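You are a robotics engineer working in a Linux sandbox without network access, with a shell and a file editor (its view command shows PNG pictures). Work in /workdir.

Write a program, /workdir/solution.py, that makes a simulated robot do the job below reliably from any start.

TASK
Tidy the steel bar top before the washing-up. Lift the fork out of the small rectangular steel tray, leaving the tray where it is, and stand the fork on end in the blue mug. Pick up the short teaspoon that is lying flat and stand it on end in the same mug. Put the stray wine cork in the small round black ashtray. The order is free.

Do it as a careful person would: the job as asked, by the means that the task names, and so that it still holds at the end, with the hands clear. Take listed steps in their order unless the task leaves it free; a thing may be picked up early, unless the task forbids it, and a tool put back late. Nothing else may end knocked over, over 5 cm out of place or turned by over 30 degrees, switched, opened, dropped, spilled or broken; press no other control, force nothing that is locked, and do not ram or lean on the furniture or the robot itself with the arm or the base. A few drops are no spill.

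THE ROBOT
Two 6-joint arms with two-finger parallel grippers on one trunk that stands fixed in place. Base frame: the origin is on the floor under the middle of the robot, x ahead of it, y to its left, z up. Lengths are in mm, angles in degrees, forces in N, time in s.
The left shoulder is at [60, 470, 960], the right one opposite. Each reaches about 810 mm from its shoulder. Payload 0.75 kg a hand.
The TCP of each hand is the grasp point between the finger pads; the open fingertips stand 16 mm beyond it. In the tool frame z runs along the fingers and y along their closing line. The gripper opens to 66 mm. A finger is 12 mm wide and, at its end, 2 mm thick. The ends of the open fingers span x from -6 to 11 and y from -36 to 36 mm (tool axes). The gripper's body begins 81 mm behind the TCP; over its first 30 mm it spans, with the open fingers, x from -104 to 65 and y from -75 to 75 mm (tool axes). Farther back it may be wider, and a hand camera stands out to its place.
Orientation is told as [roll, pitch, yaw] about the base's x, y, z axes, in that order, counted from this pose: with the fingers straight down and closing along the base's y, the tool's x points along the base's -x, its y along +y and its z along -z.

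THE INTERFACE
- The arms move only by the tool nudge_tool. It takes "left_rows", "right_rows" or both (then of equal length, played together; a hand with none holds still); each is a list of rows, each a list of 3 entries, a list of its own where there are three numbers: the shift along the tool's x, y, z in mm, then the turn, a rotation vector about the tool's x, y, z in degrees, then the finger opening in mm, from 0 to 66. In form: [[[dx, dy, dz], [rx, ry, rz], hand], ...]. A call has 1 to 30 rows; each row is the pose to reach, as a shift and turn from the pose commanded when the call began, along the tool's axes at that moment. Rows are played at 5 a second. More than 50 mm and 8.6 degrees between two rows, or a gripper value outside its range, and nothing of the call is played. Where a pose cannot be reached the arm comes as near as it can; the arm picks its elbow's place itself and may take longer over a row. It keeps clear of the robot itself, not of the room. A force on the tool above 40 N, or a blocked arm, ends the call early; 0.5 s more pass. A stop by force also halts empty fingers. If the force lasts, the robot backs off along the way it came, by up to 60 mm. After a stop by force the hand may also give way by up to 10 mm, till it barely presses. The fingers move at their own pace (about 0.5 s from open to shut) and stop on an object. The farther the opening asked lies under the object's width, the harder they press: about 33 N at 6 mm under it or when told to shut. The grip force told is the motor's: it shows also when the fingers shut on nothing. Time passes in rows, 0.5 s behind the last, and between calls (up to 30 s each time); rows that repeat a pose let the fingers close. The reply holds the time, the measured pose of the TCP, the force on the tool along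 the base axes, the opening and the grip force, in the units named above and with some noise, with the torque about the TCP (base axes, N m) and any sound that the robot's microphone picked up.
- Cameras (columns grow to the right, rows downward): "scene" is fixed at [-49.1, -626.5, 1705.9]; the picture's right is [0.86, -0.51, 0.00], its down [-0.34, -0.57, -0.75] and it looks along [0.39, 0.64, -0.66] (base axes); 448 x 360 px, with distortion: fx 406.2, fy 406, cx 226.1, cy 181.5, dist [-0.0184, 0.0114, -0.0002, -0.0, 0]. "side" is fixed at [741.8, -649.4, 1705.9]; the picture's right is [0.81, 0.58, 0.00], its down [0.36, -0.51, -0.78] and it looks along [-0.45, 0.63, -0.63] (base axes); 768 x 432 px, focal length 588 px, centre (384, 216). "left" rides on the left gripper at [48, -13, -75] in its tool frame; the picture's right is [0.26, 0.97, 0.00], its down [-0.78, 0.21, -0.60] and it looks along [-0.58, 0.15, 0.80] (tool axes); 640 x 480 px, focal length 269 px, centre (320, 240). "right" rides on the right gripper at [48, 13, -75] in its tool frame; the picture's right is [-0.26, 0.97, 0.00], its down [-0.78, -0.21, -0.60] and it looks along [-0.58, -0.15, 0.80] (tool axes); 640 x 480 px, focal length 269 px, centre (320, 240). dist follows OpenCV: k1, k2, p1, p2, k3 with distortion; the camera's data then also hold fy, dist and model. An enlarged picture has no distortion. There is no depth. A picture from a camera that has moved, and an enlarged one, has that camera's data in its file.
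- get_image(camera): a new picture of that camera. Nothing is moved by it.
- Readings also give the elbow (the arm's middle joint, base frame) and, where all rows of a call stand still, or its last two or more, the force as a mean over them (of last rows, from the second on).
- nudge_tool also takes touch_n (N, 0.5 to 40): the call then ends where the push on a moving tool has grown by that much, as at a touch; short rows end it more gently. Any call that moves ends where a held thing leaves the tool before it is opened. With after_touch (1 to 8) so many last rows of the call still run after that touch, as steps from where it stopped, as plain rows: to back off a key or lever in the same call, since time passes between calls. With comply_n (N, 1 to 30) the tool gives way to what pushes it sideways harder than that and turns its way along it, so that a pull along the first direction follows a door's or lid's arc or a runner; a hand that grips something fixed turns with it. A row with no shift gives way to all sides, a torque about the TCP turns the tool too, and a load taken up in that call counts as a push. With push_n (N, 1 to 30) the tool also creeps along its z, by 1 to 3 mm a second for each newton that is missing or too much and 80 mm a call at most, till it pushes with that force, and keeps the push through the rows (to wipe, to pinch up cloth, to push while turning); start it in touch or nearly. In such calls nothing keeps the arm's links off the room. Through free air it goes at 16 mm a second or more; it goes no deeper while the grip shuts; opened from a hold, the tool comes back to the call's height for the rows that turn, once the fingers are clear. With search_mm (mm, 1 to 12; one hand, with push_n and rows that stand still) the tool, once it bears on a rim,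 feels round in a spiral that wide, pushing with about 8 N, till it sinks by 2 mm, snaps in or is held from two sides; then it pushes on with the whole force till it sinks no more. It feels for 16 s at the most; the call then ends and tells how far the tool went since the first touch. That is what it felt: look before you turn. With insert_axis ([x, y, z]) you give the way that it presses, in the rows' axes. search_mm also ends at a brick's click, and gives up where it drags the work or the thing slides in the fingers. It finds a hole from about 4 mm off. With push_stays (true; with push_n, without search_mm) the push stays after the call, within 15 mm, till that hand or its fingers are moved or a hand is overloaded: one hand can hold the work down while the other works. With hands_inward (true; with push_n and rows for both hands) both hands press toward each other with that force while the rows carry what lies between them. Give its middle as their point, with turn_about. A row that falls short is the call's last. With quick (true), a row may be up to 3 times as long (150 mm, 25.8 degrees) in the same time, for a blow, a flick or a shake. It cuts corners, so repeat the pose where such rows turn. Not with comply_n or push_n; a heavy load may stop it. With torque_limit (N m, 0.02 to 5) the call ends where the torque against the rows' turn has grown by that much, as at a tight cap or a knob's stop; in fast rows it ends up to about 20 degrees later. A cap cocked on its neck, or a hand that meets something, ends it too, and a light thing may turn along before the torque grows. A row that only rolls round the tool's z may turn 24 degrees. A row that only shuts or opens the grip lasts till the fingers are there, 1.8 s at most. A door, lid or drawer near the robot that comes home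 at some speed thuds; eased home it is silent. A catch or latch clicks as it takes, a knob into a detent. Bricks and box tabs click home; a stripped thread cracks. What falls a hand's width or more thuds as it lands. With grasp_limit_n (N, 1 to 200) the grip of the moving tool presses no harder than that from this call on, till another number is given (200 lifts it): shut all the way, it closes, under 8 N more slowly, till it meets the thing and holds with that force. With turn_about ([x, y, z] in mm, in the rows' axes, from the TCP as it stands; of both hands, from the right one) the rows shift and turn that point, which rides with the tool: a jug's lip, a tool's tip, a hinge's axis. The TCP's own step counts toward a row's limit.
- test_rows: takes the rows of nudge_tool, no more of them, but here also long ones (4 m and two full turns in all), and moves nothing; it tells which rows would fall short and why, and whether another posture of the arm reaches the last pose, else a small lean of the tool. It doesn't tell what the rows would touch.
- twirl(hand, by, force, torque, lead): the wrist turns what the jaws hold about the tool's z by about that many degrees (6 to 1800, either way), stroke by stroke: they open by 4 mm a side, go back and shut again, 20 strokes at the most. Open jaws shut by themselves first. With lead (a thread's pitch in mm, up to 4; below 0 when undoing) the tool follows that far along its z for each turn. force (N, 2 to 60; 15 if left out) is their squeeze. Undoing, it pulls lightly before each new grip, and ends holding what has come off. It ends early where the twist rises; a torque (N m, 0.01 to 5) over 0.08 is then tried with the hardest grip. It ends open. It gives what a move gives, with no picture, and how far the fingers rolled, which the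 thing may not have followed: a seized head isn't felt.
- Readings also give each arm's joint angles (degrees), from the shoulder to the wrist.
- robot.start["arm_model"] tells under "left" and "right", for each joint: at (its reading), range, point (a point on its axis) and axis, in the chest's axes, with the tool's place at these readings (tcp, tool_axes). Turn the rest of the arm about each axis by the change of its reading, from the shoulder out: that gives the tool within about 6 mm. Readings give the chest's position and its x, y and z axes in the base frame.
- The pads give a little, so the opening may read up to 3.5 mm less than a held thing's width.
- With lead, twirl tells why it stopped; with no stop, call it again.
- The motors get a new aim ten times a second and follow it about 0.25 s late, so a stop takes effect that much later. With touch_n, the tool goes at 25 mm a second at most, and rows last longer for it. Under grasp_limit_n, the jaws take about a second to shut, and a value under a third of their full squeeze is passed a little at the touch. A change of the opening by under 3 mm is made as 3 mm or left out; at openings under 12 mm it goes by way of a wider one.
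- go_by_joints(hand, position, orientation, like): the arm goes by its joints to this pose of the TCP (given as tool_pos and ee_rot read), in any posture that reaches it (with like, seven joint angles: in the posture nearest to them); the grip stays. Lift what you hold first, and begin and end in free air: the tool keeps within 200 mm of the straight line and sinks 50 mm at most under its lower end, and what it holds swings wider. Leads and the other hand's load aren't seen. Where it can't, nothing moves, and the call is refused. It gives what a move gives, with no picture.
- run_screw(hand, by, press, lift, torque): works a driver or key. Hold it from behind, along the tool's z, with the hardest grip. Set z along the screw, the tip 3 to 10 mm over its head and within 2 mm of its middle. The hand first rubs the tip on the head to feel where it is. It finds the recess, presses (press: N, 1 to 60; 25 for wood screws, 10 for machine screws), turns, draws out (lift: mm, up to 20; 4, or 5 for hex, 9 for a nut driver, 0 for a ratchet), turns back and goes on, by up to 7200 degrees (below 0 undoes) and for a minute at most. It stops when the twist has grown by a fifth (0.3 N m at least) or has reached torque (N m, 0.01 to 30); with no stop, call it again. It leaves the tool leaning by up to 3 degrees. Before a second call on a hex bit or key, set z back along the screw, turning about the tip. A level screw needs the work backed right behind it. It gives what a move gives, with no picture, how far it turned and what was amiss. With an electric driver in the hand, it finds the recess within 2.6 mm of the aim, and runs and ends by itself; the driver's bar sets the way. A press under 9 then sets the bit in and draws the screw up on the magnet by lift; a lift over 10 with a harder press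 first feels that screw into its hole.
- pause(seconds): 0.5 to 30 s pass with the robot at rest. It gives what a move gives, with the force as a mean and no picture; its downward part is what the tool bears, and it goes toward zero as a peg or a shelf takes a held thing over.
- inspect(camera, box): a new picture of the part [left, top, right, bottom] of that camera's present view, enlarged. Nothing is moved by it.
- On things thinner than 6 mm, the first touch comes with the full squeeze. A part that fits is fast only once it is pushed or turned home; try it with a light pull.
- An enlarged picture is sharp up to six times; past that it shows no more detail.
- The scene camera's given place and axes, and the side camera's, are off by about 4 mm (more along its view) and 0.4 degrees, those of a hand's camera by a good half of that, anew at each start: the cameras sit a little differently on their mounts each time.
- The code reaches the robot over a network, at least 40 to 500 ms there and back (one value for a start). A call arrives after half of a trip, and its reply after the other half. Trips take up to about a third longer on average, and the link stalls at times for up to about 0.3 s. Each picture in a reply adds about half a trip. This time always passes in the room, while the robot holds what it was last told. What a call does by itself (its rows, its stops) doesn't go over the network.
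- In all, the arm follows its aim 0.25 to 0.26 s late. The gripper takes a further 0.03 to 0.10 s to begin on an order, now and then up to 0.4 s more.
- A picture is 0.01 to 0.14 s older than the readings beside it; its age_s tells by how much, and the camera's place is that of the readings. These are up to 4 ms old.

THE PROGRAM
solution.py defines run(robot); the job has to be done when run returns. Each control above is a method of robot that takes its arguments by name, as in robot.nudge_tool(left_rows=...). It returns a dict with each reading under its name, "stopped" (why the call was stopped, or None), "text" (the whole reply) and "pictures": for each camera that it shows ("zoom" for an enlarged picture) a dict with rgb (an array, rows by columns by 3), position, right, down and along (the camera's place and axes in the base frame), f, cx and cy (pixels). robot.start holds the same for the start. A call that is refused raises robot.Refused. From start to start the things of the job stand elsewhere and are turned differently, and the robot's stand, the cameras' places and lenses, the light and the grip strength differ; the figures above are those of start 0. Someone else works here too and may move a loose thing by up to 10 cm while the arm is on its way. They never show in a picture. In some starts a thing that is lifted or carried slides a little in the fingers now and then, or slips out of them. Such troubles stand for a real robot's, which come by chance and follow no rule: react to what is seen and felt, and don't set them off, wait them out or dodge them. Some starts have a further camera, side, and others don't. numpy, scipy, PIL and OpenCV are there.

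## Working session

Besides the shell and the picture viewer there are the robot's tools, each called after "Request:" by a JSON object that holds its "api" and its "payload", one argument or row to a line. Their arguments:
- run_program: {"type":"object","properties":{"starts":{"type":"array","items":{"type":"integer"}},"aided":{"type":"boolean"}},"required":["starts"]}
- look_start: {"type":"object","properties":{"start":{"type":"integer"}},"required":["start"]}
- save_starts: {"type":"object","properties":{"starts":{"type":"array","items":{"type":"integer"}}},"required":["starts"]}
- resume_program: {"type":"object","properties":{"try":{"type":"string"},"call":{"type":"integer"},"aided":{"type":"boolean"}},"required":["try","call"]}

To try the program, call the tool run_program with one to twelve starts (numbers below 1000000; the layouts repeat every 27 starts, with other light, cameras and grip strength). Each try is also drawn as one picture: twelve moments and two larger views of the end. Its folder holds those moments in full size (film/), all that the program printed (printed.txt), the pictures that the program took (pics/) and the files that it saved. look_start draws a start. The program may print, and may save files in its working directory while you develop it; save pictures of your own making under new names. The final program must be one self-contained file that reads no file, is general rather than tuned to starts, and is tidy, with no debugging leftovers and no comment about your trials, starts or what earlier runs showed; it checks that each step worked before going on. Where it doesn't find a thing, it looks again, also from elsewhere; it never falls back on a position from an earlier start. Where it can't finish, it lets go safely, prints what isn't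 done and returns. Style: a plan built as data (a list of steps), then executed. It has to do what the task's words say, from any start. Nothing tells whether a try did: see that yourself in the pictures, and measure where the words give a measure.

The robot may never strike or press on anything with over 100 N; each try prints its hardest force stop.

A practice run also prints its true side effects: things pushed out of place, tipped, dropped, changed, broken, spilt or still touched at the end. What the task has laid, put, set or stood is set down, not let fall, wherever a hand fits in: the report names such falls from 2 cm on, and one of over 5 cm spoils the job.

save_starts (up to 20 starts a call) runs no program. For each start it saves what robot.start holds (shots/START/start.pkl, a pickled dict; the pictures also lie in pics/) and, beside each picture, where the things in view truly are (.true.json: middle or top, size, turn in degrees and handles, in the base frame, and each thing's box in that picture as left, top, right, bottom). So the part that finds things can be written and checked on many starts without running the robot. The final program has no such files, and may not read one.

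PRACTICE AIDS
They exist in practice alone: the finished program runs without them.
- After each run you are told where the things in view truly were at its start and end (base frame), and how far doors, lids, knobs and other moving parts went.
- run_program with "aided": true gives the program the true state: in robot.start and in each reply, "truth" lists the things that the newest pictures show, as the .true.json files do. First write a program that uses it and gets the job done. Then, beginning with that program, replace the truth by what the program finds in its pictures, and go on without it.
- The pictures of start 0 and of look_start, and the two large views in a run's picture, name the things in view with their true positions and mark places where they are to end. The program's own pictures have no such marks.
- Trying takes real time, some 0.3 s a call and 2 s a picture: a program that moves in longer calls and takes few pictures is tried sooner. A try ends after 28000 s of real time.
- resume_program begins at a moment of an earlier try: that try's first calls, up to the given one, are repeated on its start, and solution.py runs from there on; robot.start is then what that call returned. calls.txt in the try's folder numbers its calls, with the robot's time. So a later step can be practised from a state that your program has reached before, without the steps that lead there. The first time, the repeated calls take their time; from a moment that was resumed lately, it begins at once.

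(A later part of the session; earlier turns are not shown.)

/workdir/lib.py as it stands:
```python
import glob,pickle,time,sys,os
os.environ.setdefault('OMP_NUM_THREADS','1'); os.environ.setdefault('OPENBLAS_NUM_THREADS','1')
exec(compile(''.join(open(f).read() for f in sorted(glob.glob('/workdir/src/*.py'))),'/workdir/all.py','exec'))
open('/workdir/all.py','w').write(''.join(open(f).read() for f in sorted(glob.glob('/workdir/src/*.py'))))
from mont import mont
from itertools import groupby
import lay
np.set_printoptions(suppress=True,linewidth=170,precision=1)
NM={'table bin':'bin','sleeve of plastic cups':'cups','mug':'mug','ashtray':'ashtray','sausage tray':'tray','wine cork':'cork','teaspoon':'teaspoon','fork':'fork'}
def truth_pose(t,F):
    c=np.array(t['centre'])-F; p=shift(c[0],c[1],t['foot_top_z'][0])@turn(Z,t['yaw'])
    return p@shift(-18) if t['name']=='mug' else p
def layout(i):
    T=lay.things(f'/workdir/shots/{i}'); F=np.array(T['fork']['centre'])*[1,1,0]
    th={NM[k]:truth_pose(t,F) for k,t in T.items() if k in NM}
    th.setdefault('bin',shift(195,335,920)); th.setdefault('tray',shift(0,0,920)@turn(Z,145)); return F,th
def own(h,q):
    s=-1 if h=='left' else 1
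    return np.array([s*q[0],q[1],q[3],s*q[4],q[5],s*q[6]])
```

```bash
cd /workdir; cat src/h_find.py src/d_view.py
```

```text
# ---------------------------------------------------------------------------- finding things

# Tints, as weights for red, green and blue.
DARK, BROWN, WARM = (-0.33, -0.33, -0.33), (0.3, -0.3, -0.9), (1, 0, -1)
BLUE, STEELY = (-1, 0.3, 0.7), (0.6, -0.3, -0.9)
WIDELY, IN_PLACE = 1.35, 0.65     # a match has to be better in a wide area, and may be worse at a known place


def rings(*rows):
    """The lines of a round thing; each row is a radius, a height and the three weights."""
    return [(circle(radius, z), weight) for radius, z, *weight in rows]


def frames(step, *rows):
    """The lines of a rectangular thing; each row is a length, a width, a height and the three weights."""
    return [(straight(*side, step), weight) for length, width, z, *weight in rows for side in sides(length, width, z)]


def strips(name, *rows):
    """The lines along both sides of a piece; each row is from, to, half widths, margin and the three weights."""
    return [(SHAPES[name].line(start, end, 3, side * sign, margin), weight)
            for start, end, side, margin, *weight in rows for sign in (-1, 1)]


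@dataclass
class Appearance:
    lines: list
    tint: tuple       # in which the thing differs from what lies round it
    surround: float   # and how far round it that reaches
    level: float      # the height of its plainest parts
    turns: range      # the headings that look different
    enough: float     # the score from which a match is the thing


APPEARANCES = {
    "mug": Appearance(rings(
        (39, 95, .5, .4, .3), (35, 95, 1, .6, .7), (37, 94, .8, .6, .5), (37, 50, .2, .4, 0),
        (36, 3, .3, .4, .2), (22, 94, -.1, .6, -.1), (46, 95, -.3, -.7, 0),
    ), BLUE, 40, 95, range(1), 0.19),
    "ashtray": Appearance(rings(
        (39, 27, .8, 0, .4), (32, 27, .4, .7, .2), (35.5, 27, .3, .6, .2), (36, 4, .2, 1, -.1),
        (50, 18, .1, -.5, .1), (20, 18, -.1, .1, -.1),
    ), DARK, 25, 22, range(1), 0.23),
    "tray": Appearance(frames(
        8, (198, 148, 25, .8, -.1, .2), (194, 144, 3, .6, .3, .4), (198, 148, 13, .1, .6, 0),
        (160, 110, 4, -.1, -.4, -.2),
    ), DARK, 15, 25, range(0, 180, 3), 0.17),
    "cork": Appearance(frames(
        4, (40, 8, 21, .3, 1, -.3), (40, 19, 15, .8, .7, .4), (40, 19, 7, .3, .9, 0),
        (44, 22, 11, .3, 0, .1), (58, 34, 11, -.1, -.5, -.1),
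    ), WARM, 20, 11, range(0, 180, 15), 0.18),
    "fork": Appearance(strips(
        "fork", (-94, 18, .3, 0, -.1, .3, .1), (-94, 18, 1, 0, .4, .3, .3), (-94, 18, 1, 6, -.1, 0, -.2),
        (-114, -102, 1, 1, 0, -.3, -.3), (21, 48, .4, 0, -.6, .5, -.1), (18, 50, 1, 0, 1, .3, .6),
        (18, 50, 1, 6, 0, -.3, -.2), (51, 54, .4, 0, -.7, .2, .6), (57, 95, .35, 0, .1, .3, .2),
        (54, 95, .95, 0, .3, .3, .3), (54, 95, 1, 7, -.2, -.1, -.4),
    ), DARK, 12, 9, range(0, 360, 3), 0.15),
    "teaspoon": Appearance(strips(
        "teaspoon", (-67, 22, .3, 0, .1, .5, .1), (-67, 22, 1, 0, .7, .1, .2), (-67, 22, 1, 6, -.2, 0, 0),
        (-87, -75, 1, 1, -.6, -.6, -1), (33, 63, .25, 0, .1, .2, .2), (27, 67, .75, 0, .1, .6, .2),
        (25, 70, 1, 0, .6, .2, .4), (25, 70, 1, 7, .2, -.2, -.1), (77, 86, 1, 4, -.3, -.4, -.1),
    ), BROWN, 12, 8, range(0, 360, 4), 0.14),
}
# How the pieces look in their vessels, where the utensils show only their handles.
INSIDE = {
    "cork": replace(APPEARANCES["cork"], level=19, enough=0.15),
    "teaspoon": Appearance(strips(
        "teaspoon", (-67, -43, .3, 0, 0, .5, .2), (-67, -43, 1, 0, 1, 0, .3), (-67, -43, 1, 5, 0, -.4, -.2),
        (-40, -16, .3, 0, 0, 1, .2), (-40, -16, 1, 0, 1, 0, .3), (-40, -16, 1, 5, 0, -.8, -.2),
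    ), STEELY, 10, 105, range(1), 0.12),
    "fork": Appearance(strips(
        "fork", (-94, -49, .3, 0, 0, .5, .2), (-94, -49, 1, 0, 1, 0, .3), (-94, -49, 1, 5, 0, -.4, -.2),
        (-46, -4, .3, 0, 0, .5, .1), (-46, -4, 1, 0, .5, 0, .1), (-46, -4, 1, 5, 0, -.3, -.1),
    ), STEELY, 10, 125, range(1), 0.14),
}


class Evidence:
    """What some views show of one appearance, in an area of the top or else round a point in the air."""

    def __init__(self, appearance, views, things, area=((0, 0), (0, 0)), point=None):
        self.appearance, self.area, self.pattern = appearance, area, pattern_of(appearance.lines)
        reach = norm(self.pattern.points[:, :2], axis=1).max() + 20 + np.ptp(self.pattern.points[:, 2])
        planes = [shift(z=TOP + appearance.level) if point is None else plane_facing(view, point) for view in views]
        self.layers = [Layer(view, np.add(area, [-reach, reach]), plane, blockers_of(things),
                             appearance.tint, appearance.surround) for view, plane in zip(views, planes)]
        self.fields = [blur(layer.field, 0.8) for layer in self.layers]

    def total(self, poses):
        fits = sum(layer.match(field, self.pattern, poses) for layer, field in zip(self.layers, self.fields))
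        return fits / abs(self.pattern.weight).sum()

    def seen(self, pose):
        """In how many views the pattern is seen."""
        points, weights = transform(pose, self.pattern.points)[None], abs(self.pattern.weight).sum(1)
        return sum(look_up(layer.seen, layer.cells(points))[0] @ weights for layer in self.layers) / weights.sum()

    def score(self, pose):
        return self.total(pose[None])[0] / (self.seen(pose) + 0.25) ** 0.85

    def certainty(self, pose):
        """Like the score, but higher the more of the pattern is seen."""
        return self.total(pose[None])[0] / np.sqrt(self.seen(pose) + 0.25)

    def refine(self, name, place, things, stiffness=0.0):
        """The best resting pose near a place (x, y, heading), to which a spring of some stiffness ties it."""
        def fit(places):
            return self.total(resting_poses(name, places, things)) - stiffness * ((places - place) ** 2).sum(1)

        return resting_poses(name, climb(fit, place, 9 * np.eye(3), 8, 60)[1][None], things)[0]

    def rough_places(self, count):
        """The places (x, y, heading) where the pattern fits all the layers together best."""
        pattern = self.pattern[abs(self.pattern.points[:, 2] - self.appearance.level) < 13]
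        field = sum(blur(layer.field, 1.3)[::2, ::2] for layer in self.layers)
        field /= np.sqrt(1 + blur(sum(layer.seen[::2, ::2] for layer in self.layers), 5))[..., None]
        spectrum, scores = rfft2(field, axes=(0, 1)), []
        for angle in self.appearance.turns:
            cells = np.round(transform(turn(Z, angle), pattern.points)[:, :2] / (2 * STEP)).astype(int)
            double = 2 * (np.arctan2(pattern.along[:, 1], pattern.along[:, 0]) + np.radians(angle))
            kernel, edge, rest = np.zeros_like(field), pattern.weight[:, 0], pattern.weight[:, 1:]
            np.add.at(kernel, tuple(cells.T), np.c_[edge * np.cos(double), edge * np.sin(double), rest])
            scores.append(irfft2((spectrum * rfft2(kernel, axes=(0, 1)).conj()).sum(-1), field.shape[:2]))
        places = self.layers[0].corner + 2 * STEP * np.moveaxis(np.indices(field.shape[:2]), 0, -1)
        within = ((places > np.min(self.area, 1)) & (places < np.max(self.area, 1))).all(-1)
        best, angles = np.max(scores, 0) * within, np.take(self.appearance.turns, np.argmax(scores, 0))
        peaks = np.flatnonzero(within & (best == cv2.dilate(best, np.ones((7, 7)))))
        peaks = peaks[np.argsort(-best.flat[peaks])[:count]]
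        return np.c_[places.reshape(-1, 2)[peaks], angles.flat[peaks]]


def around(pose, reach):
    return np.clip(pose[:2, 3, None] + [-reach, reach], *np.transpose(STEEL)[..., None])


def detect(name, views, area, things):
    """The pose of a thing whose middle lies in an area, or None if the views do not show it there."""
    evidence = Evidence(APPEARANCES[name], views, things, area)
    poses = [evidence.refine(name, place, things) for place in evidence.rough_places(5)]
    enough = evidence.appearance.enough * (WIDELY if np.ptp(area, axis=1).max() > 300 else 1)
    return max((pose for pose in poses if evidence.score(pose) > enough), key=evidence.certainty, default=None)


def detect_again(name, views, pose, things):
    """The pose of a thing that should still lie where it was seen, or None if it does not."""
    evidence = Evidence(APPEARANCES[name], views, things, around(pose, 12))
    pose = evidence.refine(name, np.r_[pose[:2, 3], heading(pose)], things, 0.001)
    return pose if evidence.score(pose) > IN_PLACE * evidence.appearance.enough else None


def detect_inside(name, views, vessel, poses, things):
    """The likeliest of these poses of a piece in a vessel, and whether the views clearly show it there."""
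    evidence = Evidence(INSIDE[name], views, things, point=vessel[:3, 3] + [0, 0, INSIDE[name].level])
    pose = vessel @ poses[evidence.total(vessel @ poses).argmax()]
    return pose, evidence.score(pose) > evidence.appearance.enough


def turned_to_handle(mug, views, things):
    """The mug's pose, turned to where the views show blue beside its body."""
    poses = mug @ turn(Z, np.arange(0, 360, 6))
    points = transform(poses, np.vstack([straight(start, end, 6) for start, end, _ in Mug.HANDLE[:2]]))
    body, votes = carry(mug, rod_balls(*Mug.BODY)), np.zeros(len(poses))
    for view in views:
        behind = np.insert(onto_plane(view.pose[:3, 3], points, TOP), 2, TOP, -1)
        seen = view.sees(behind, body) & view.sees(points, blockers_of(things))
        if seen.any():
            blue = view.sample(blur(np.log(np.float32(view.rgb) + 20) @ np.float32(BLUE), 1), points)
            votes += ((np.clip((blue - np.median(blue[seen])) / 0.3, 0, 1) - 0.25) * seen).sum(1)
    return poses[votes.argmax()]


# ---------------------------------------------------------------------------- pictures

STEP = 1.5      # between the cells of a picture laid flat
RANDOM = np.random.default_rng(0)


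@dataclass
class View:
    """A picture with its camera's lens and pose, and with what the robot itself hides in it."""
    rgb: np.ndarray
    lens: np.ndarray
    pose: np.ndarray
    free: np.ndarray    # 1 at the pixels that the camera's own fingers leave free
    arms: np.ndarray    # balls

    def pixels(self, points):
        ray = transform(inverse(self.pose), points) @ self.lens.T
        depth = ray[..., 2:]
        return np.where(depth > 10, ray[..., :2] / np.maximum(depth, 10), -99).astype(np.float32)

    def sample(self, image, points):
        return look_up(image, self.pixels(points))

    def sees(self, points, blockers):
        eye = self.pose[..., None, :3, 3]
        balls = np.vstack([self.arms, blockers])
        sight, offset = np.float32(points - eye), np.float32(balls[:, :3] - eye)
        ahead = sight @ np.swapaxes(offset, -1, -2)
        length = (sight ** 2).sum(-1)[..., None]
        part = np.clip(ahead / length, 0, 1)
        miss = (offset ** 2).sum(-1)[..., None, :] - part * (2 * ahead - part * length)
        return (self.sample(self.free, points) > 0.99) & (miss > balls[:, 3] ** 2).all(-1)


def look_up(image, pixels):
    values = cv2.remap(image, pixels.reshape(-1, pixels.shape[-2], 2), None, cv2.INTER_LINEAR)
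    return values.reshape(pixels.shape[:-1] + image.shape[2:])


def blur(image, sigma):
    return cv2.GaussianBlur(image, (0, 0), sigma)


def onto_plane(eye, points, z):
    """Where the lines of sight through the points meet a level plane."""
    sight = points - eye
    return eye[:2] + sight[..., :2] * (z - eye[2]) / np.minimum(sight[..., 2:], -1)


def plane_facing(view, point):
    """The pose of a plane through a point, square to the line of sight."""
    x, y, z = view.pose[:3, 3] - point
    return shift(*point) @ turn(Z, np.degrees(np.arctan2(y, x))) @ turn(Y, np.degrees(np.arctan2(np.hypot(x, y), z)))


def told_pose(picture):
    pose = shift(*picture["position"])
    pose[:3, :3] = np.transpose([picture["right"], picture["down"], picture["along"]])
    return pose


def make_view(picture, pose, arms):
    lens = np.array([[picture["f"], 0, picture["cx"] - 0.5],
                     [0, picture.get("fy", picture["f"]), picture["cy"] - 0.5], [0, 0, 1]])
    rgb = cv2.undistort(picture["rgb"], lens, np.array(picture.get("dist", [0.0] * 5)))
    free = np.pad(np.ones(np.subtract(rgb.shape[:2], 6), np.float32), 3)
    return View(rgb, lens, pose, free, arms)


def without_fingers(view, hand, gap):
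    """The view of a hand's camera, with its own fingers marked."""
    on_tool = replace(view, pose=hand_camera(hand))
    free = np.pad(np.ones(np.subtract(view.free.shape, 6), np.float32), 3)
    for side in (-1, 1):
        hull = cv2.convexHull(on_tool.pixels(finger_corners(gap, side)).astype(np.int32))
        cv2.fillConvexPoly(free, hull, 0)
        cv2.polylines(free, [hull], True, 0, 14)
    return replace(view, free=free)


@dataclass
class Pattern:
    """Points by which a thing is known, the way they run, and their weights for the cues edge, tint and busy."""
    points: np.ndarray
    along: np.ndarray
    weight: np.ndarray

    def __getitem__(self, which):
        return Pattern(self.points[which], self.along[which], self.weight[which])


def pattern_of(lines):
    """The pattern made of lines of points, each given with its weights."""
    parts = [(points, np.gradient(points, axis=0), np.tile(weight, (len(points), 1))) for points, weight in lines]
    return Pattern(*(np.float32(np.concatenate(part)) for part in zip(*parts)))


def straight(start, end, step):
    return np.linspace(start, end, max(2, round(norm(np.subtract(end, start)) / step)))


class Layer:
    """A view laid onto the xy plane of a pose: a field of edge directions, of a tint and of how busy it is."""

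    def __init__(self, view, area, plane, blockers, tint=(0, 0, 0), surround=15):
        self.into, self.corner = inverse(plane), np.min(area, 1)
        self.eye = (self.into @ view.pose)[:3, 3]
        x, y = (np.arange(low, high, STEP) for low, high in area)
        points = np.stack(np.broadcast_arrays(x[:, None], y, 0), -1)
        steep = norm(points[..., :2] - self.eye[:2], axis=-1) < 2.2 * self.eye[2]
        points = transform(plane, points)
        seen = view.sees(points[2::4, 2::4], blockers).astype(np.float32)
        seen = cv2.erode(cv2.resize(seen, (len(y), len(x))), np.ones((3, 3))) > 0.99
        self.seen = np.float32(seen & steep)
        pixels_per_step = STEP * view.lens[0, 0] / max(1.3 * self.eye[2], 100)
        colour = view.sample(blur(np.float32(view.rgb), max(0.6, pixels_per_step / 2)), points)
        grey = blur(np.log(colour.mean(-1) + 40), 0.6)
        slope = (cv2.Sobel(grey, cv2.CV_32F, 0, 1) + 1j * cv2.Sobel(grey, cv2.CV_32F, 1, 0)) / 8
        edges = -slope ** 2 / (abs(slope) * (abs(slope) + 0.03) + 1e-9)
        tinted = self.excess(np.log(colour + 20) @ np.float32(tint), surround)
        self.field = np.float32(np.dstack([self.excess(edges.real, 10), self.excess(edges.imag, 10),
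                                           tinted / (abs(tinted) + 0.2), self.excess(abs(edges), surround)]))

    def excess(self, image, surround):
        """What an image has over its surroundings, where it is seen."""
        mean = blur(image * self.seen, surround / STEP) / (blur(self.seen, surround / STEP) + 1e-3)
        return (image - mean) * self.seen

    def cells(self, points):
        return np.float32((onto_plane(self.eye, transform(self.into, points), 0) - self.corner)[..., ::-1] / STEP)

    def cues(self, field, pattern, poses):
        """The three cues at each point of a pattern, for each of its poses; foreshortened parts count less."""
        cells = self.cells(transform(poses, pattern.points))
        y, x = np.moveaxis(self.cells(transform(poses, pattern.points + pattern.along)) - cells, -1, 0)
        values = look_up(field, cells)
        values[..., 1] = (values[..., 0] * (x * x - y * y) + values[..., 1] * 2 * x * y) / (x * x + y * y + 1e-6)
        return values[..., 1:] * np.minimum(1.3 * STEP * np.hypot(x, y) / norm(pattern.along, axis=1), 1)[..., None]

    def match(self, field, pattern, poses):
        return np.tensordot(self.cues(field, pattern, poses), pattern.weight)


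def climb(score, best, spread, rounds, count=120):
    """Seeks the highest score near a first guess, by ever narrower random trials."""
    for _ in range(rounds):
        trials = RANDOM.multivariate_normal(best, spread, count)
        trials[0] = best
        steps = trials[np.argsort(-score(trials))[:count // 6]] - best
        best, spread = best + steps.mean(0), 0.7 * steps.T @ steps / len(steps) + 0.2 * spread
    return score(best[None])[0], best


def slopes(function, at):
    """The derivatives of a function by each of its arguments, along the last axis."""
    return np.stack([(function(at + step) - function(at - step)) / 0.02 for step in 0.01 * np.eye(len(at))], -1)
```

```bash
cd /workdir; cat src/c_kin.py src/e_calib.py; cat force_shim.py; cat dev.py; cat t65.py t66.py
```

```text
# ---------------------------------------------------------------------------- the arms

SHOULDERS = {"left": np.array([60.0, 470.0, 960.0]), "right": np.array([60.0, -470.0, 960.0])}
UPPER_ARM, UPPER_ARM_BEND, FOREARM, HAND = 305.85, 11.23, 300.0, 199.75
JOINT_MIN = np.array([-120, -60, 34, -169, -99, -169])
JOINT_MAX = np.array([120, 64, 165, 169, 120, 169])
JOINT_WEIGHT = np.array([1.5, 1.5, 1.0, 0.5, 0.6, 0.3])    # how much a degree of each joint counts
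OPEN = 66.0
FINGERTIP, FINGERTIP_HALF = 16.0, 6.0
# A finger's sections along the tool: z, from x, to x, thickness.
FINGER = ((16, -6, 6, 2), (3, -10, 8, 7), (-10, -14, 10, 12), (-25, -19, 12, 19),
          (-45, -26, 15, 32), (-62, -30, 19, 38))
PALM = [(x, y, -101, 22) for x in (-22, 0) for y in (-56, -19, 19, 56)] + [
    (-82, 0, -110, 30), (-50, 0, -110, 22), (0, 0, -140, 32), (0, 0, -170, 34), (0, 0, -200, 36)]
BODY_MARGIN = 7.0


def hand_camera(hand):
    """The pose of a hand's camera in the tool frame; its axes are right, down and along."""
    side = 1 if hand == "right" else -1
    return shift(48, 13 * side, -75) @ turn(Z, 90 + 15.15 * side) @ turn(X, -36.6)


def finger_corners(gap, side):
    return np.array([(x, side * (gap / 2 + y), z) for z, x0, x1, thick in FINGER
                     for x in (x0, x1) for y in (0, thick)])


def links(shoulder, joints):
    """The poses of the forearm (at the elbow) and of the tool."""
    waist, lift, bend, roll, pitch, spin = np.moveaxis(joints, -1, 0)
    elbow = (shift(*shoulder) @ turn(Z, waist) @ turn(Y, lift + UPPER_ARM_BEND) @ shift(z=UPPER_ARM)
             @ turn(Y, bend - UPPER_ARM_BEND))
    return elbow, elbow @ shift(z=FOREARM) @ turn(Z, roll) @ turn(Y, pitch) @ turn(Z, spin) @ shift(z=HAND)


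def solve(shoulder, tool, flip, spare=0):
    """The joints for tool poses, the wrist bent one way or the other (flip: 1, -1); NaN if none."""
    x, y, z = np.moveaxis(tool[..., :3, 3] - HAND * tool[..., :3, 2] - shoulder, -1, 0)
    cosine = (x * x + y * y + z * z - UPPER_ARM ** 2 - FOREARM ** 2) / (2 * UPPER_ARM * FOREARM)
    bend = np.arccos(np.clip(cosine, -1, 1))
    lift = np.arctan2(np.hypot(x, y), z) - np.arctan2(FOREARM * np.sin(bend),
                                                      UPPER_ARM + FOREARM * np.cos(bend))
    waist = np.arctan2(y, x)
    wrist = turn(Y, -np.degrees(lift + bend)) @ turn(Z, -np.degrees(waist)) @ tool
    joints = np.degrees(np.stack([
        waist, lift, bend, np.arctan2(flip * wrist[..., 1, 2], flip * wrist[..., 0, 2]),
        flip * np.arccos(np.clip(wrist[..., 2, 2], -1, 1)),
        np.arctan2(flip * wrist[..., 2, 1], -flip * wrist[..., 2, 0])], -1))
    joints += [0, -UPPER_ARM_BEND, UPPER_ARM_BEND, 0, 0, 0]
    joints[((joints < JOINT_MIN - spare) | (joints > JOINT_MAX + spare)).any(-1)] = np.nan
    return joints


def arm_balls(hand, shoulder, joints, gap):
    """Balls that cover the fingers, then the rest of the arm."""
    elbow, tool = links(shoulder, joints)
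    fingers = np.vstack([finger_corners(gap, side) for side in (-1, 1)])
    camera = hand_camera(hand)[:3, 3]
    palm = np.array(PALM + [(*camera, 17), (28, camera[1], -90, 14)], float)
    forearm = np.array([(0, 0, z, 36 if z > 150 else 42 - z / 10) for z in range(0, 300, 40)], float)
    body = np.concatenate([carry(tool, palm), carry(elbow, forearm)], -2) + [0, 0, 0, BODY_MARGIN]
    return carry(tool, np.c_[fingers, np.zeros(len(fingers))]), body


def give(joints):
    """How far each joint rests beyond its command, and how far it trails in the direction that it last moved."""
    reach = norm((links(np.zeros(3), joints)[0] @ shift(z=FOREARM))[:2, 3]) / 500
    sag, play = [0, 1.96 * reach - 0.76, 0, 0, 0.14, 0], [0.13, 0.8 * reach + 0.33, 0.38, 0.17, 0.23, 0.2]
    return np.array(sag), np.array(play)


def travel(start, end):
    return norm((end - start) * JOINT_WEIGHT, axis=-1)



# ---------------------------------------------------------------------------- calibration

RIB_TOP = TOP + 1
RIB_AREA = ((-260, 360), (-520, 1040))


def ribs():
    """Each rib's outer end, its direction towards that end, and its length."""
    for centre, begin, ends in RIB_FANS:
        for end in np.array(ends):
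            radius = norm(end - centre)
            yield end, (end - centre) / radius, radius - max(begin, 0.42 * radius)


def rib_pattern():
    lines = [(*line, 0.5) for line in BAR_EDGES]
    for end, way, length in ribs():
        lines += [(end - length * way, end, 1), (end + 8 * way, end + 26 * way, -1)]
    return pattern_of((straight((*start, RIB_TOP), (*end, RIB_TOP), 9), (edge, 0, 0)) for start, end, edge in lines)


def rib_guess(view, spread, blockers):
    """The error of the camera's pose, within its spread, that lays the ribs onto the picture."""
    def moves(errors):
        return view.pose @ inverse(view.pose @ twist(errors))

    def flat(error):
        return onto_plane(view.pose[:3, 3], transform(moves(error), pattern.points), RIB_TOP)

    def score(field):
        return lambda errors: (1.5 * layer.match(field, pattern, moves(errors))
                               - (errors @ weight * errors).sum(1) / 2)

    layer, pattern, weight = Layer(view, RIB_AREA, shift(z=RIB_TOP), blockers), rib_pattern(), inverse(spread)
    pattern = pattern[look_up(cv2.dilate(layer.seen, np.ones((31, 31))), layer.cells(pattern.points)) > 0]
    if len(pattern.points) < 30:
        return np.zeros(6)
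    slope = slopes(flat, np.zeros(6)).reshape(-1, 6)
    metric = slope.T @ slope / len(pattern.points)     # an error's mean square shift of the ribs
    doubt = np.sqrt(np.trace(metric @ spread))
    trials = np.random.default_rng(0).multivariate_normal(np.zeros(6), spread, 4000 if doubt > 12 else 200)
    trials = trials[np.argsort(-score(blur(layer.field, 2.7))(trials))]
    fine, found = score(blur(layer.field, 1.7)), []
    while len(trials) and len(found) < 6:
        found.append(climb(fine, trials[0], inverse(weight + metric / 25), 16))
        apart = trials - trials[0]
        trials = trials[(apart @ metric * apart).sum(1) > 14 ** 2]
    return max(found, key=lambda result: result[0])[1]


def rib_marks(view, blockers):
    """Where the picture shows stretches and ends of ribs: places, directions measured, and offsets."""
    def contrast(places, ways, along, across, averaged):
        normals = ways[:, [1, 0, 2]] * [-1, 1, 0]
        points = (places[:, None, None] + along[:, None, None] * ways[:, None, None]
                  + across[:, None] * normals[:, None, None])
        eye = view.pose[:3, 3]
        seen = (view.sees(points[:, [0, 0, -1, -1], [0, -1, 0, -1]], blockers).all(1)
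                & (norm(places[:, :2] - eye[:2], axis=1) < 1.8 * (eye[2] - TOP)))
        patches = view.sample(grey, points)
        patches = patches.mean(1) if averaged else patches
        return np.sqrt(2 * abs(gaussian_filter1d(patches, 1, order=1)) + 0.003), seen, normals

    def peaks(profiles, kernel, reach):
        middle = profiles.shape[1] // 2
        fit = correlate1d(profiles, kernel)[:, middle - 2 * reach:middle + 2 * reach + 1]
        offset = fit.argmax(1) / 2 - reach
        return offset, (fit.max(1) > 0.04) & (abs(offset) < reach)

    grey = np.log(np.float32(view.rgb).mean(-1) + 40)
    stretches = [((*(end - back * way), RIB_TOP), (*way, 0), back == 16)
                 for end, way, length in ribs() for back in np.arange(16, length - 10, 25)]
    places, ways, outermost = map(np.array, zip(*stretches))
    profiles, seen, normals = contrast(places, ways, np.arange(-12, 13), np.arange(-28, 29) / 2, True)
    width = abs(np.arange(-16, 17) / 2)
    rib, flat = (width < 4.6) * np.where(width > 2.5, 1, 0.6), width > 5.4
    offsets, clear = peaks(profiles, rib / rib.sum() - flat / flat.sum(), 5)
    clear &= seen
    ends = places + 16 * ways + offsets[:, None] * normals
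    profiles, end_seen, _ = contrast(ends, ways, np.arange(-36, 37) / 2, np.arange(-12, 13) / 2, False)
    overhangs, ending = peaks(profiles.mean(2), -np.sign(np.arange(-16, 17)) / 16, 9)
    ending &= end_seen & clear & outermost
    return (np.vstack([places[clear], ends[ending]]), np.vstack([normals[clear], ways[ending]]),
            np.r_[offsets[clear], overhangs[ending]], seen.sum())


def fit_ribs(view, spread, blockers):
    """The error of the camera's pose and its new spread, or None if the ribs do not tell."""
    def misfit(error):
        pose = view.pose @ twist(error)
        seen_at = onto_plane(pose[:3, 3], transform(pose, rays), RIB_TOP)
        return np.r_[((seen_at - places[:, :2]) * ways[:, :2]).sum(1) / 1.5, prior @ error]

    guess = rib_guess(view, spread, blockers)
    guessed = replace(view, pose=view.pose @ twist(guess))
    places, ways, offsets, expected = rib_marks(guessed, blockers)
    rays = transform(inverse(guessed.pose), places + offsets[:, None] * ways)
    prior = np.linalg.cholesky(inverse(spread)).T
    fit = least_squares(misfit, guess, loss="soft_l1")
    agreeing = abs(fit.fun[:-6]) < 1.2
    if agreeing.sum() < max(12, 0.4 * expected) or norm(fit.fun[-6:]) > 6:
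        return None
    slope = slopes(misfit, fit.x)[:-6][agreeing]
    return fit.x, inverse(inverse(spread) + slope.T @ slope / 3)


class Calibration:
    """A Kalman filter for the bar's place, the arms' joint errors and the cameras' mounting errors."""
    DOUBTS = {"bar": (80, 90),
              "left joints": (1.2, 1.2, 1.2, 3, 3, 3), "right joints": (1.2, 1.2, 1.2, 3, 3, 3),
              "left": (0.25,) * 3 + (2,) * 3, "right": (0.25,) * 3 + (2,) * 3,
              "scene": (0.4,) * 3 + (4, 4, 8), "side": (0.4,) * 3 + (4, 4, 8)}
    SCATTER = np.diag([0.2] * 3 + [1.4] * 3) ** 2      # of a hand's camera, from picture to picture
    WITHIN_REACH = (470, -200)                         # the middle of the search for the bar

    def __init__(self):
        self.labels = np.array([name for name, doubts in self.DOUBTS.items() for _ in doubts])
        self.reset()

    def reset(self):
        self.spread = np.diag(np.concatenate(list(self.DOUBTS.values()))) ** 2
        self.state = np.zeros(len(self.labels))
        self.state[self.labels == "bar"] = self.WITHIN_REACH
        self.fits = dict.fromkeys(self.DOUBTS, 0)

    def shoulder(self, hand):
        return SHOULDERS[hand] - [*self.state[self.labels == "bar"], 0]

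    def joint_errors(self, hand):
        return self.state[self.labels == f"{hand} joints"]

    def camera_pose(self, camera, told, joints, state=None):
        state = self.state if state is None else state
        if camera in HANDS:
            errors = state[self.labels == f"{camera} joints"]
            read, true = links(SHOULDERS[camera], np.array([joints, joints + errors]))[1]
            told = true @ inverse(read) @ told
        return shift(*-state[self.labels == "bar"]) @ told @ twist(state[self.labels == camera])

    def learn(self, view, camera, told, joints, blockers):
        """Takes in what the ribs tell about a picture's camera; gives the view with its true pose."""
        slope = slopes(lambda state: untwist(inverse(view.pose) @ self.camera_pose(camera, told, joints, state)),
                       self.state)
        spread = slope @ self.spread @ slope.T + self.SCATTER * (1 if camera in HANDS else 0.02)
        fit = fit_ribs(view, spread, blockers)
        if fit is None:
            return view
        error, remaining = fit
        gain = self.spread @ slope.T @ inverse(spread)
        self.state = self.state + gain @ error
        self.spread = self.spread - gain @ (spread - remaining) @ gain.T
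        self.fits[camera] += 1
        self.fits["bar"] += 1
        return replace(view, pose=view.pose @ twist(error))

_choose=Courier.choose; _g=Pinch.grasps; _done=set(); _tk=Courier.take
def _variant(place): return int(abs(place.robot.start['left_tool_pos'][0]*10+place.robot.start['right_contact_force'][0]*10))%2
def choose(s):
    if s.piece in _done: return _choose(s)
    e=s.errand; v=_variant(s.place)
    def grasps(p,name):
        o=_g(p,name)
        if p is e.usual: return o
        lean=np.degrees(np.arcsin(abs(o.poses[:,2,1]))); return Options(o.poses,o.cost*.05+(30-lean)*(2 if v==0 or name=='cork' else .2)+(abs(o.poses[:,0,3]+70) if v and name!='cork' else 0))
    tk=Courier.takings
    def takings(c,arm,pinch,tools):
        w,j,cost=tk(c,arm,pinch,tools)
        own=len(tools)==len(_g(pinch,c.piece).cost)
        skip=own and (pinch is e.usual or (v and c.piece=='cork' and pinch.spin==0))
        return (w[:0],j[:0],cost[:0]) if skip else (w,j,cost)
    Pinch.grasps,Courier.takings=grasps,takings
    try: return _choose(s)
    finally: Pinch.grasps,Courier.takings=_g,tk
def take(s):
    g=s.grip; print(s.piece,s.arm.hand,'usual' if s.pinch is s.errand.usual else 'makeshift','x %.0f lean %.0f tilt %.0f spin %d'%(g[0,3],np.degrees(np.arcsin(g[2,1])),np.degrees(np.arcsin(g[2,0])),s.pinch.spin),s.detour)
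    _tk(s); _done.add(s.piece)
Courier.choose=choose; Courier.take=take


# ======== development shim
import pickle as _pk, time as _time, traceback as _tb
_NM={'table bin':'bin','sleeve of plastic cups':'cups','mug':'mug','ashtray':'ashtray','sausage tray':'tray','wine cork':'cork','teaspoon':'teaspoon','fork':'fork'}
_L=dict(calls=[],views=[],events=[],detects=[]); _T={}; _S={}
def _truth(r):
    for t in r.get('truth') or []:
        if t['name'] in _NM: _T[_NM[t['name']]]=t
    return {_NM[t['name']]:t for t in r.get('truth') or [] if t['name'] in _NM}
class _Rob:
    def __init__(s,r): s.r=r; s.start=r.start; s.Refused=r.Refused; _truth(r.start)
    def __getattr__(s,n):
        def call(**k):
            r=getattr(s.r,n)(**k); td=_S.get('tidier')
            _L['calls'].append(dict(name=n,args=k,reply={a:b for a,b in r.items() if a not in('pictures','truth')},truth=_truth(r),phase=_S.get('phase'),steps=_S.pop('steps',None),
                state=td and td.calibration.state.copy(),load=td and {h:a.load and tuple(a.load) for h,a in td.arms.items()}))
            return r
        return call
def _wrap(cls,name,pre=None,post=None):
    f=getattr(cls,name)
    def g(self,*a,**k):
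        if pre: pre(self,*a,**k)
        r=f(self,*a,**k)
        if post: post(self,r,*a,**k)
        return r
    setattr(cls,name,g)
def _keep(self,v,camera,picture):
    arm=self.arms.get(camera)
    for e in _L['views']:
        if e['id'] is picture:
            e.update(pose=v.pose,fits=dict(self.calibration.fits)); _S.setdefault('vid',{})[id(v.rgb)]=e['n']; _S.setdefault('hold',[]).append(v.rgb); return
    if any(picture is p for p in self.whole.values()) and _L['calls']: return
    e=dict(id=picture,n=len(_L['views']),camera=camera,jpg=cv2.imencode('.jpg',v.rgb,[1,96])[1],lens=v.lens,pose=v.pose,prior=v.pose,arms=v.arms,told=told_pose(picture),joints=arm and arm.readings,gap=arm and arm.gap,
        load=arm and arm.load and tuple(arm.load),truth=dict(_T),phase=_S.get('phase'),call=len(_L['calls']),things=dict(self.things),fits=dict(self.calibration.fits))
    _L['views'].append(e); _S.setdefault('vid',{})[id(v.rgb)]=e['n']; _S.setdefault('hold',[]).append(v.rgb)
_wrap(Workplace,'view',post=_keep); _wrap(Workplace,'learn',post=_keep)
_wrap(Workplace,'__init__',post=lambda s,r,*a:_S.update(tidier=s))
_wrap(Arm,'send',pre=lambda s,m:_S.setdefault('steps',(s.hand,s.joints[None],s.joints,s.slack)))
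_wrap(Arm,'play',pre=lambda s,steps,**k:_S.update(steps=(s.hand,np.array(steps),s.joints,s.slack)))
for _n in ('survey','find_bar'):
    _wrap(Workplace,_n,pre=lambda s,*a,_n=_n:_S.update(phase=_n))
for _n in ('approach','take','bring','lower','release','confirm','recover'):
    _wrap(Courier,_n,pre=lambda s,*a,_n=_n:_S.update(phase=_n+' '+s.errand.piece))
_detect=detect
def detect(name,views,area,things,*a,**k):
    if CHEAT and name in _T:
        t=_T[name]; c=np.array(t['centre'])-_S['F']; p=resting_poses(name,np.array([[c[0],c[1],t['yaw']]]),things)[0]
        p=p@shift(-18) if name=='mug' else p
    else: p=_detect(name,views,area,things,*a,**k)
    _L['detects'].append(dict(name=name,views=[_S['vid'].get(id(v.rgb)) for v in views],area=area,things=things,result=p,truth=_T.get(name),phase=_S.get('phase'),call=len(_L['calls']),args=(a,k)))
    return p
_again=detect_again
def detect_again(name,views,pose,things):
    p=_again(name,views,pose,things)
    _L['detects'].append(dict(name=name,views=[_S['vid'].get(id(v.rgb)) for v in views],area=around(pose,12),things=things,result=p,truth=_T.get(name),phase=_S.get('phase'),call=len(_L['calls']),args=pose))
    return p
_inside=detect_inside
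def detect_inside(name,views,vessel,poses,things):
    p,ok=_inside(name,views,vessel,poses,things); E=Evidence(INSIDE[name],views,things,point=vessel[:3,3]+[0,0,INSIDE[name].level]); b=p if p is not None else vessel@poses[E.total(vessel@poses).argmax()]
    print(name,'inside',round(float(E.score(b)),2))
    _L.setdefault('insides',[]).append(dict(name=name,views=[_S['vid'].get(id(v.rgb)) for v in views],vessel=vessel,things=things,result=p,truth=dict(_T),call=len(_L['calls'])))
    return p,ok
_wrap(Courier,'choose',post=lambda s,r:_L['events'].append((len(_L['calls']),s.errand.piece,s.arm.hand,s.detour)))
_wrap(Courier,'take',post=lambda s,r:s.place.view(s.arm.hand,s.place.robot.get_image(camera=s.arm.hand)['pictures'][s.arm.hand]))
_attempt=attempt
def attempt(action):
    def loud():
        try: action()
        except Setback as e: raise Setback(f"[{len(_L['calls'])} {_S.get('phase')}] "+str(e)[:130])
    return _attempt(loud)
_run=run
def run(robot):
    r=_Rob(robot); t0=_time.process_time()
    if 'fork' in _T or 'tray' in _T: _L['F']=np.array(_T.get('fork',_T.get('tray'))['centre'])*[1,1,0]; _S['F']=_L['F']-[2,1.3,0]
    if CHEAT:
        Calibration.WITHIN_REACH=_S['F'][:2]+[6,-6]; Calibration.DOUBTS['bar']=(8,8)
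    _L['start']={a:b for a,b in robot.start.items() if a not in('pictures',)}
    try: _run(r)
    except Exception: _tb.print_exc(limit=-4)
    finally:
        for e in _L['views']: del e['id']
        _pk.dump(_L,open('log.pkl','wb')); print('cpu',round(_time.process_time()-t0),'calls',len(_L['calls']))
from show import *
import fuzz
from collections import Counter
for i,e in enumerate(ERRANDS):
    name=e.piece; C=Counter(); N=0; P=(e.usual,*e.makeshifts); print([len(p.grasps(name).cost) for p in P]); miss=[]
    for seed in range(27):
        R=fuzz.Fake(seed); W=Workplace(R); W.calibration.state[:2]=R.F[:2]; rng=R.rng
        th={k:v for k,v in R.T.items() if k in('mug','ashtray','tray') or k in [x.piece for x in ERRANDS[i+1:]]}
        for j in range(8):
            a,b=R.T[name],R.T[fuzz.VES[name]]; R.T=dict(th); u=rng.uniform(); p=shift(*(b-a)[:3,3]*u*[1,1,0])@a
            p=R.free_spot(name,p,0,45,60); R.T={**th,name:a}; N+=1
            for k,pin in enumerate(P):
                if any(len(Space(arm,th,pin.opening,NOWHERE).takings(p@pin.grasps(name).poses)[0]) for arm in W.arms.values()): C[k]+=1; break
            else:
                bl=carry(p,SHAPES[name].balls()); miss.append((int(p[0,3]+R.F[0]),int(p[2,3]-TOP),{k:int((SHAPES[k].distance(transform(inverse(v),bl[:,:3]))-bl[:,3]).min()) for k,v in th.items() if (SHAPES[k].distance(transform(inverse(v),bl[:,:3]))-bl[:,3]).min()<25}))
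    print(name,N,{k:round(v/N,2) for k,v in sorted(C.items())},miss[:14],flush=True)
from show import *
L=load('034_start12'); F=np.r_[L['calls'][-1]['state'][:2],0]
D=[d for d in L['detects'] if d['name']=='fork' and d['call']>205]
t=[c['truth']['fork'] for c in L['calls'] if 'fork' in c['truth']][-1]; print(t)
c=np.array(t['centre'])-F; ims=[]; labs=[]
for d in D[:3]:
    views=[mkview(L['views'][n]) for n in d['views']]; E=Evidence(APPEARANCES['fork'],views,d['things'],d['area'])
    p=E.refine('fork',np.r_[c[:2],t['yaw']],d['things']); print(d['call'],d['phase'],d['area'],len(views),'true score %.3f'%E.score(p),p[:3,3],heading(p),'seen %.1f'%E.seen(p),d['result'] is not None)
    for pl in E.rough_places(5):
        q=E.refine('fork',pl,d['things']); print('    ',q[:2,3],'%.0f'%heading(q),'%.3f'%E.score(q))
    if len(ims)<12:
      for v,n in zip(views,d['views']):
        E1=Evidence(APPEARANCES['fork'],[v],d['things'],around(p,20))
        if E1.seen(p)<.3: continue
        cc=v.pixels(p[None,:3,3])[0]; r=np.abs(v.pixels(p[:3,3]+circle(120,0))-cc).max()
        M=np.float32([[200/r,0,200-cc[0]*200/r],[0,200/r,200-cc[1]*200/r]]); im=cv2.warpAffine(v.rgb[...,::-1],M,(400,400))
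        for q in v.pixels(transform(p,np.vstack([SHAPES['fork'].line(-95,97,16,s) for s in(-1,1)]))): cv2.circle(im,tuple((M@np.r_[q,1]).astype(int).tolist()),1,(0,0,255),-1)
        ims.append(im); labs.append(f"{L['views'][n]['camera']} {E1.score(p):.2f} {E1.seen(p):.1f}")
mont(ims[:12],4,'v/s12.png',labs)
```

```bash
cd /workdir; ls runs | tail -12; grep -h "inside" runs/*/printed.txt | awk '{print $1, $3}' | sort | awk '{a[$1]=a[$1]" "$2} END{for(k in a) print k, a[k]}'; cat show.py | head -60
```

```text
033_start105
033_start106
033_start107
033_start108
033_start109
033_start110
033_start111
033_start112
034_start12
034_start2
034_start22
034_start5
cork  0.18 0.18 0.22 0.22 0.22 0.24 0.24 0.24 0.25 0.25 0.25 0.25 0.25 0.26 0.26 0.26 0.26 0.26 0.26 0.27 0.27 0.27 0.27 0.27 0.27 0.27 0.28 0.28 0.28 0.28 0.28 0.29 0.29 0.29 0.3 0.3 0.3 0.3 0.3 0.31 0.31 0.31 0.31 0.32 0.32 0.32 0.32 0.33 0.34 0.34
teaspoon  0.07 0.07 0.08 0.08 0.08 0.08 0.09 0.1 0.1 0.11 0.11 0.13 0.14 0.14 0.15 0.15 0.16 0.16 0.16 0.16 0.16 0.17 0.17 0.17 0.17 0.17 0.17 0.18 0.18 0.19 0.19 0.19 0.19 0.2 0.2 0.2 0.2 0.2 0.2 0.21 0.21 0.21 0.21 0.21 0.22 0.22 0.22 0.22 0.23 0.23 0.23 0.24 0.24 0.25 0.26 0.27 0.29
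fork  0.08 0.08 0.08 0.08 0.08 0.08 0.09 0.09 0.09 0.09 0.09 0.09 0.1 0.1 0.1 0.1 0.1 0.1 0.1 0.1 0.1 0.1 0.1 0.1 0.1 0.1 0.11 0.11 0.11 0.11 0.11 0.11 0.11 0.11 0.11 0.11 0.11 0.12 0.12 0.12 0.12 0.12 0.12 0.12 0.12 0.12 0.13 0.13 0.13 0.13 0.13 0.13 0.13 0.13 0.13 0.13 0.13 0.13 0.13 0.13 0.13 0.13 0.14 0.14 0.14 0.14 0.14 0.14 0.14 0.14 0.14 0.15 0.15 0.15 0.15 0.15 0.15 0.15 0.15 0.16 0.16 0.16 0.16 0.16 0.17 0.17 0.17 0.17 0.17 0.17 0.18 0.18 0.18 0.18 0.19 0.19 0.2 0.2 0.2 0.2 0.21 0.22 0.23 0.24 0.24 0.24 0.24 0.25 0.25 0.25 0.25 0.27 0.27 0.27 0.27 0.27 0.28 0.29 0.29 0.3 0.31 0.34 0.36
from lib import *
def load(d):
    return pickle.load(open(glob.glob(f'/workdir/runs/{d}')[0]+'/log.pkl','rb'))
def img(e): return cv2.imdecode(e['jpg'],1)
def mkview(e):
    v=View(img(e),e['lens'],e['pose'],np.pad(np.ones(np.subtract(img(e).shape[:2],6),np.float32),3),e['arms'])
    return without_fingers(v,e['camera'],e['gap']) if e['camera'] in HANDS else v
if __name__=='__main__':
    L=load(sys.argv[1]); F=L.get('F',np.zeros(3))
    for i,c in enumerate(L['calls']):
        if len(sys.argv)>2 and not any(w in c['phase'] for w in sys.argv[2:]): continue
        if c['steps'] is None: print(i+1,c['phase'],c['name'],c['args']); continue
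        h,steps,j0,sl=c['steps']; cal=Calibration(); cal.state=c['state']; r=c['reply']
        q=own(h,r[h+'_joint angles'])+cal.joint_errors(h); T=links(cal.shoulder(h),q)[1]; W=links(cal.shoulder(h),steps[-1])[1]
        n=c['phase'].split()[-1]; t=c['truth'].get(n)
        print(i+1,c['phase'][:10],h[0],len(steps),'tcp',T[:3,3],'err',(T-W)[:3,3],'F',np.round(r[h+'_contact_force']),'gap',r[h+'_finger_gap'],r['stopped'] or '',t and (np.array(t['centre'])-F,t['yaw'],t['tilt']) or '')
def rebuild(L,n):
    """the Workplace as it was after call n"""
    class R: pass
    R.start=dict(L['start'],pictures=pickle.load(open('/workdir/shots/0/start.pkl','rb'))['pictures'])
    W=Workplace(R); c=L['calls'][n-1]; W.calibration.state=c['state'].copy(); W.calibration.fits=dict.fromkeys(W.calibration.fits,3)
    for k in L['calls'][:n]:
        if 'left_finger_gap' in k['reply']:
            for a in W.arms.values(): a.note(k['reply'])
    for h,a in W.arms.items(): a.load=c['load'][h]
    W.things=dict([v for v in L['views'] if v['call']<=n][-1]['things'])
    return W
```

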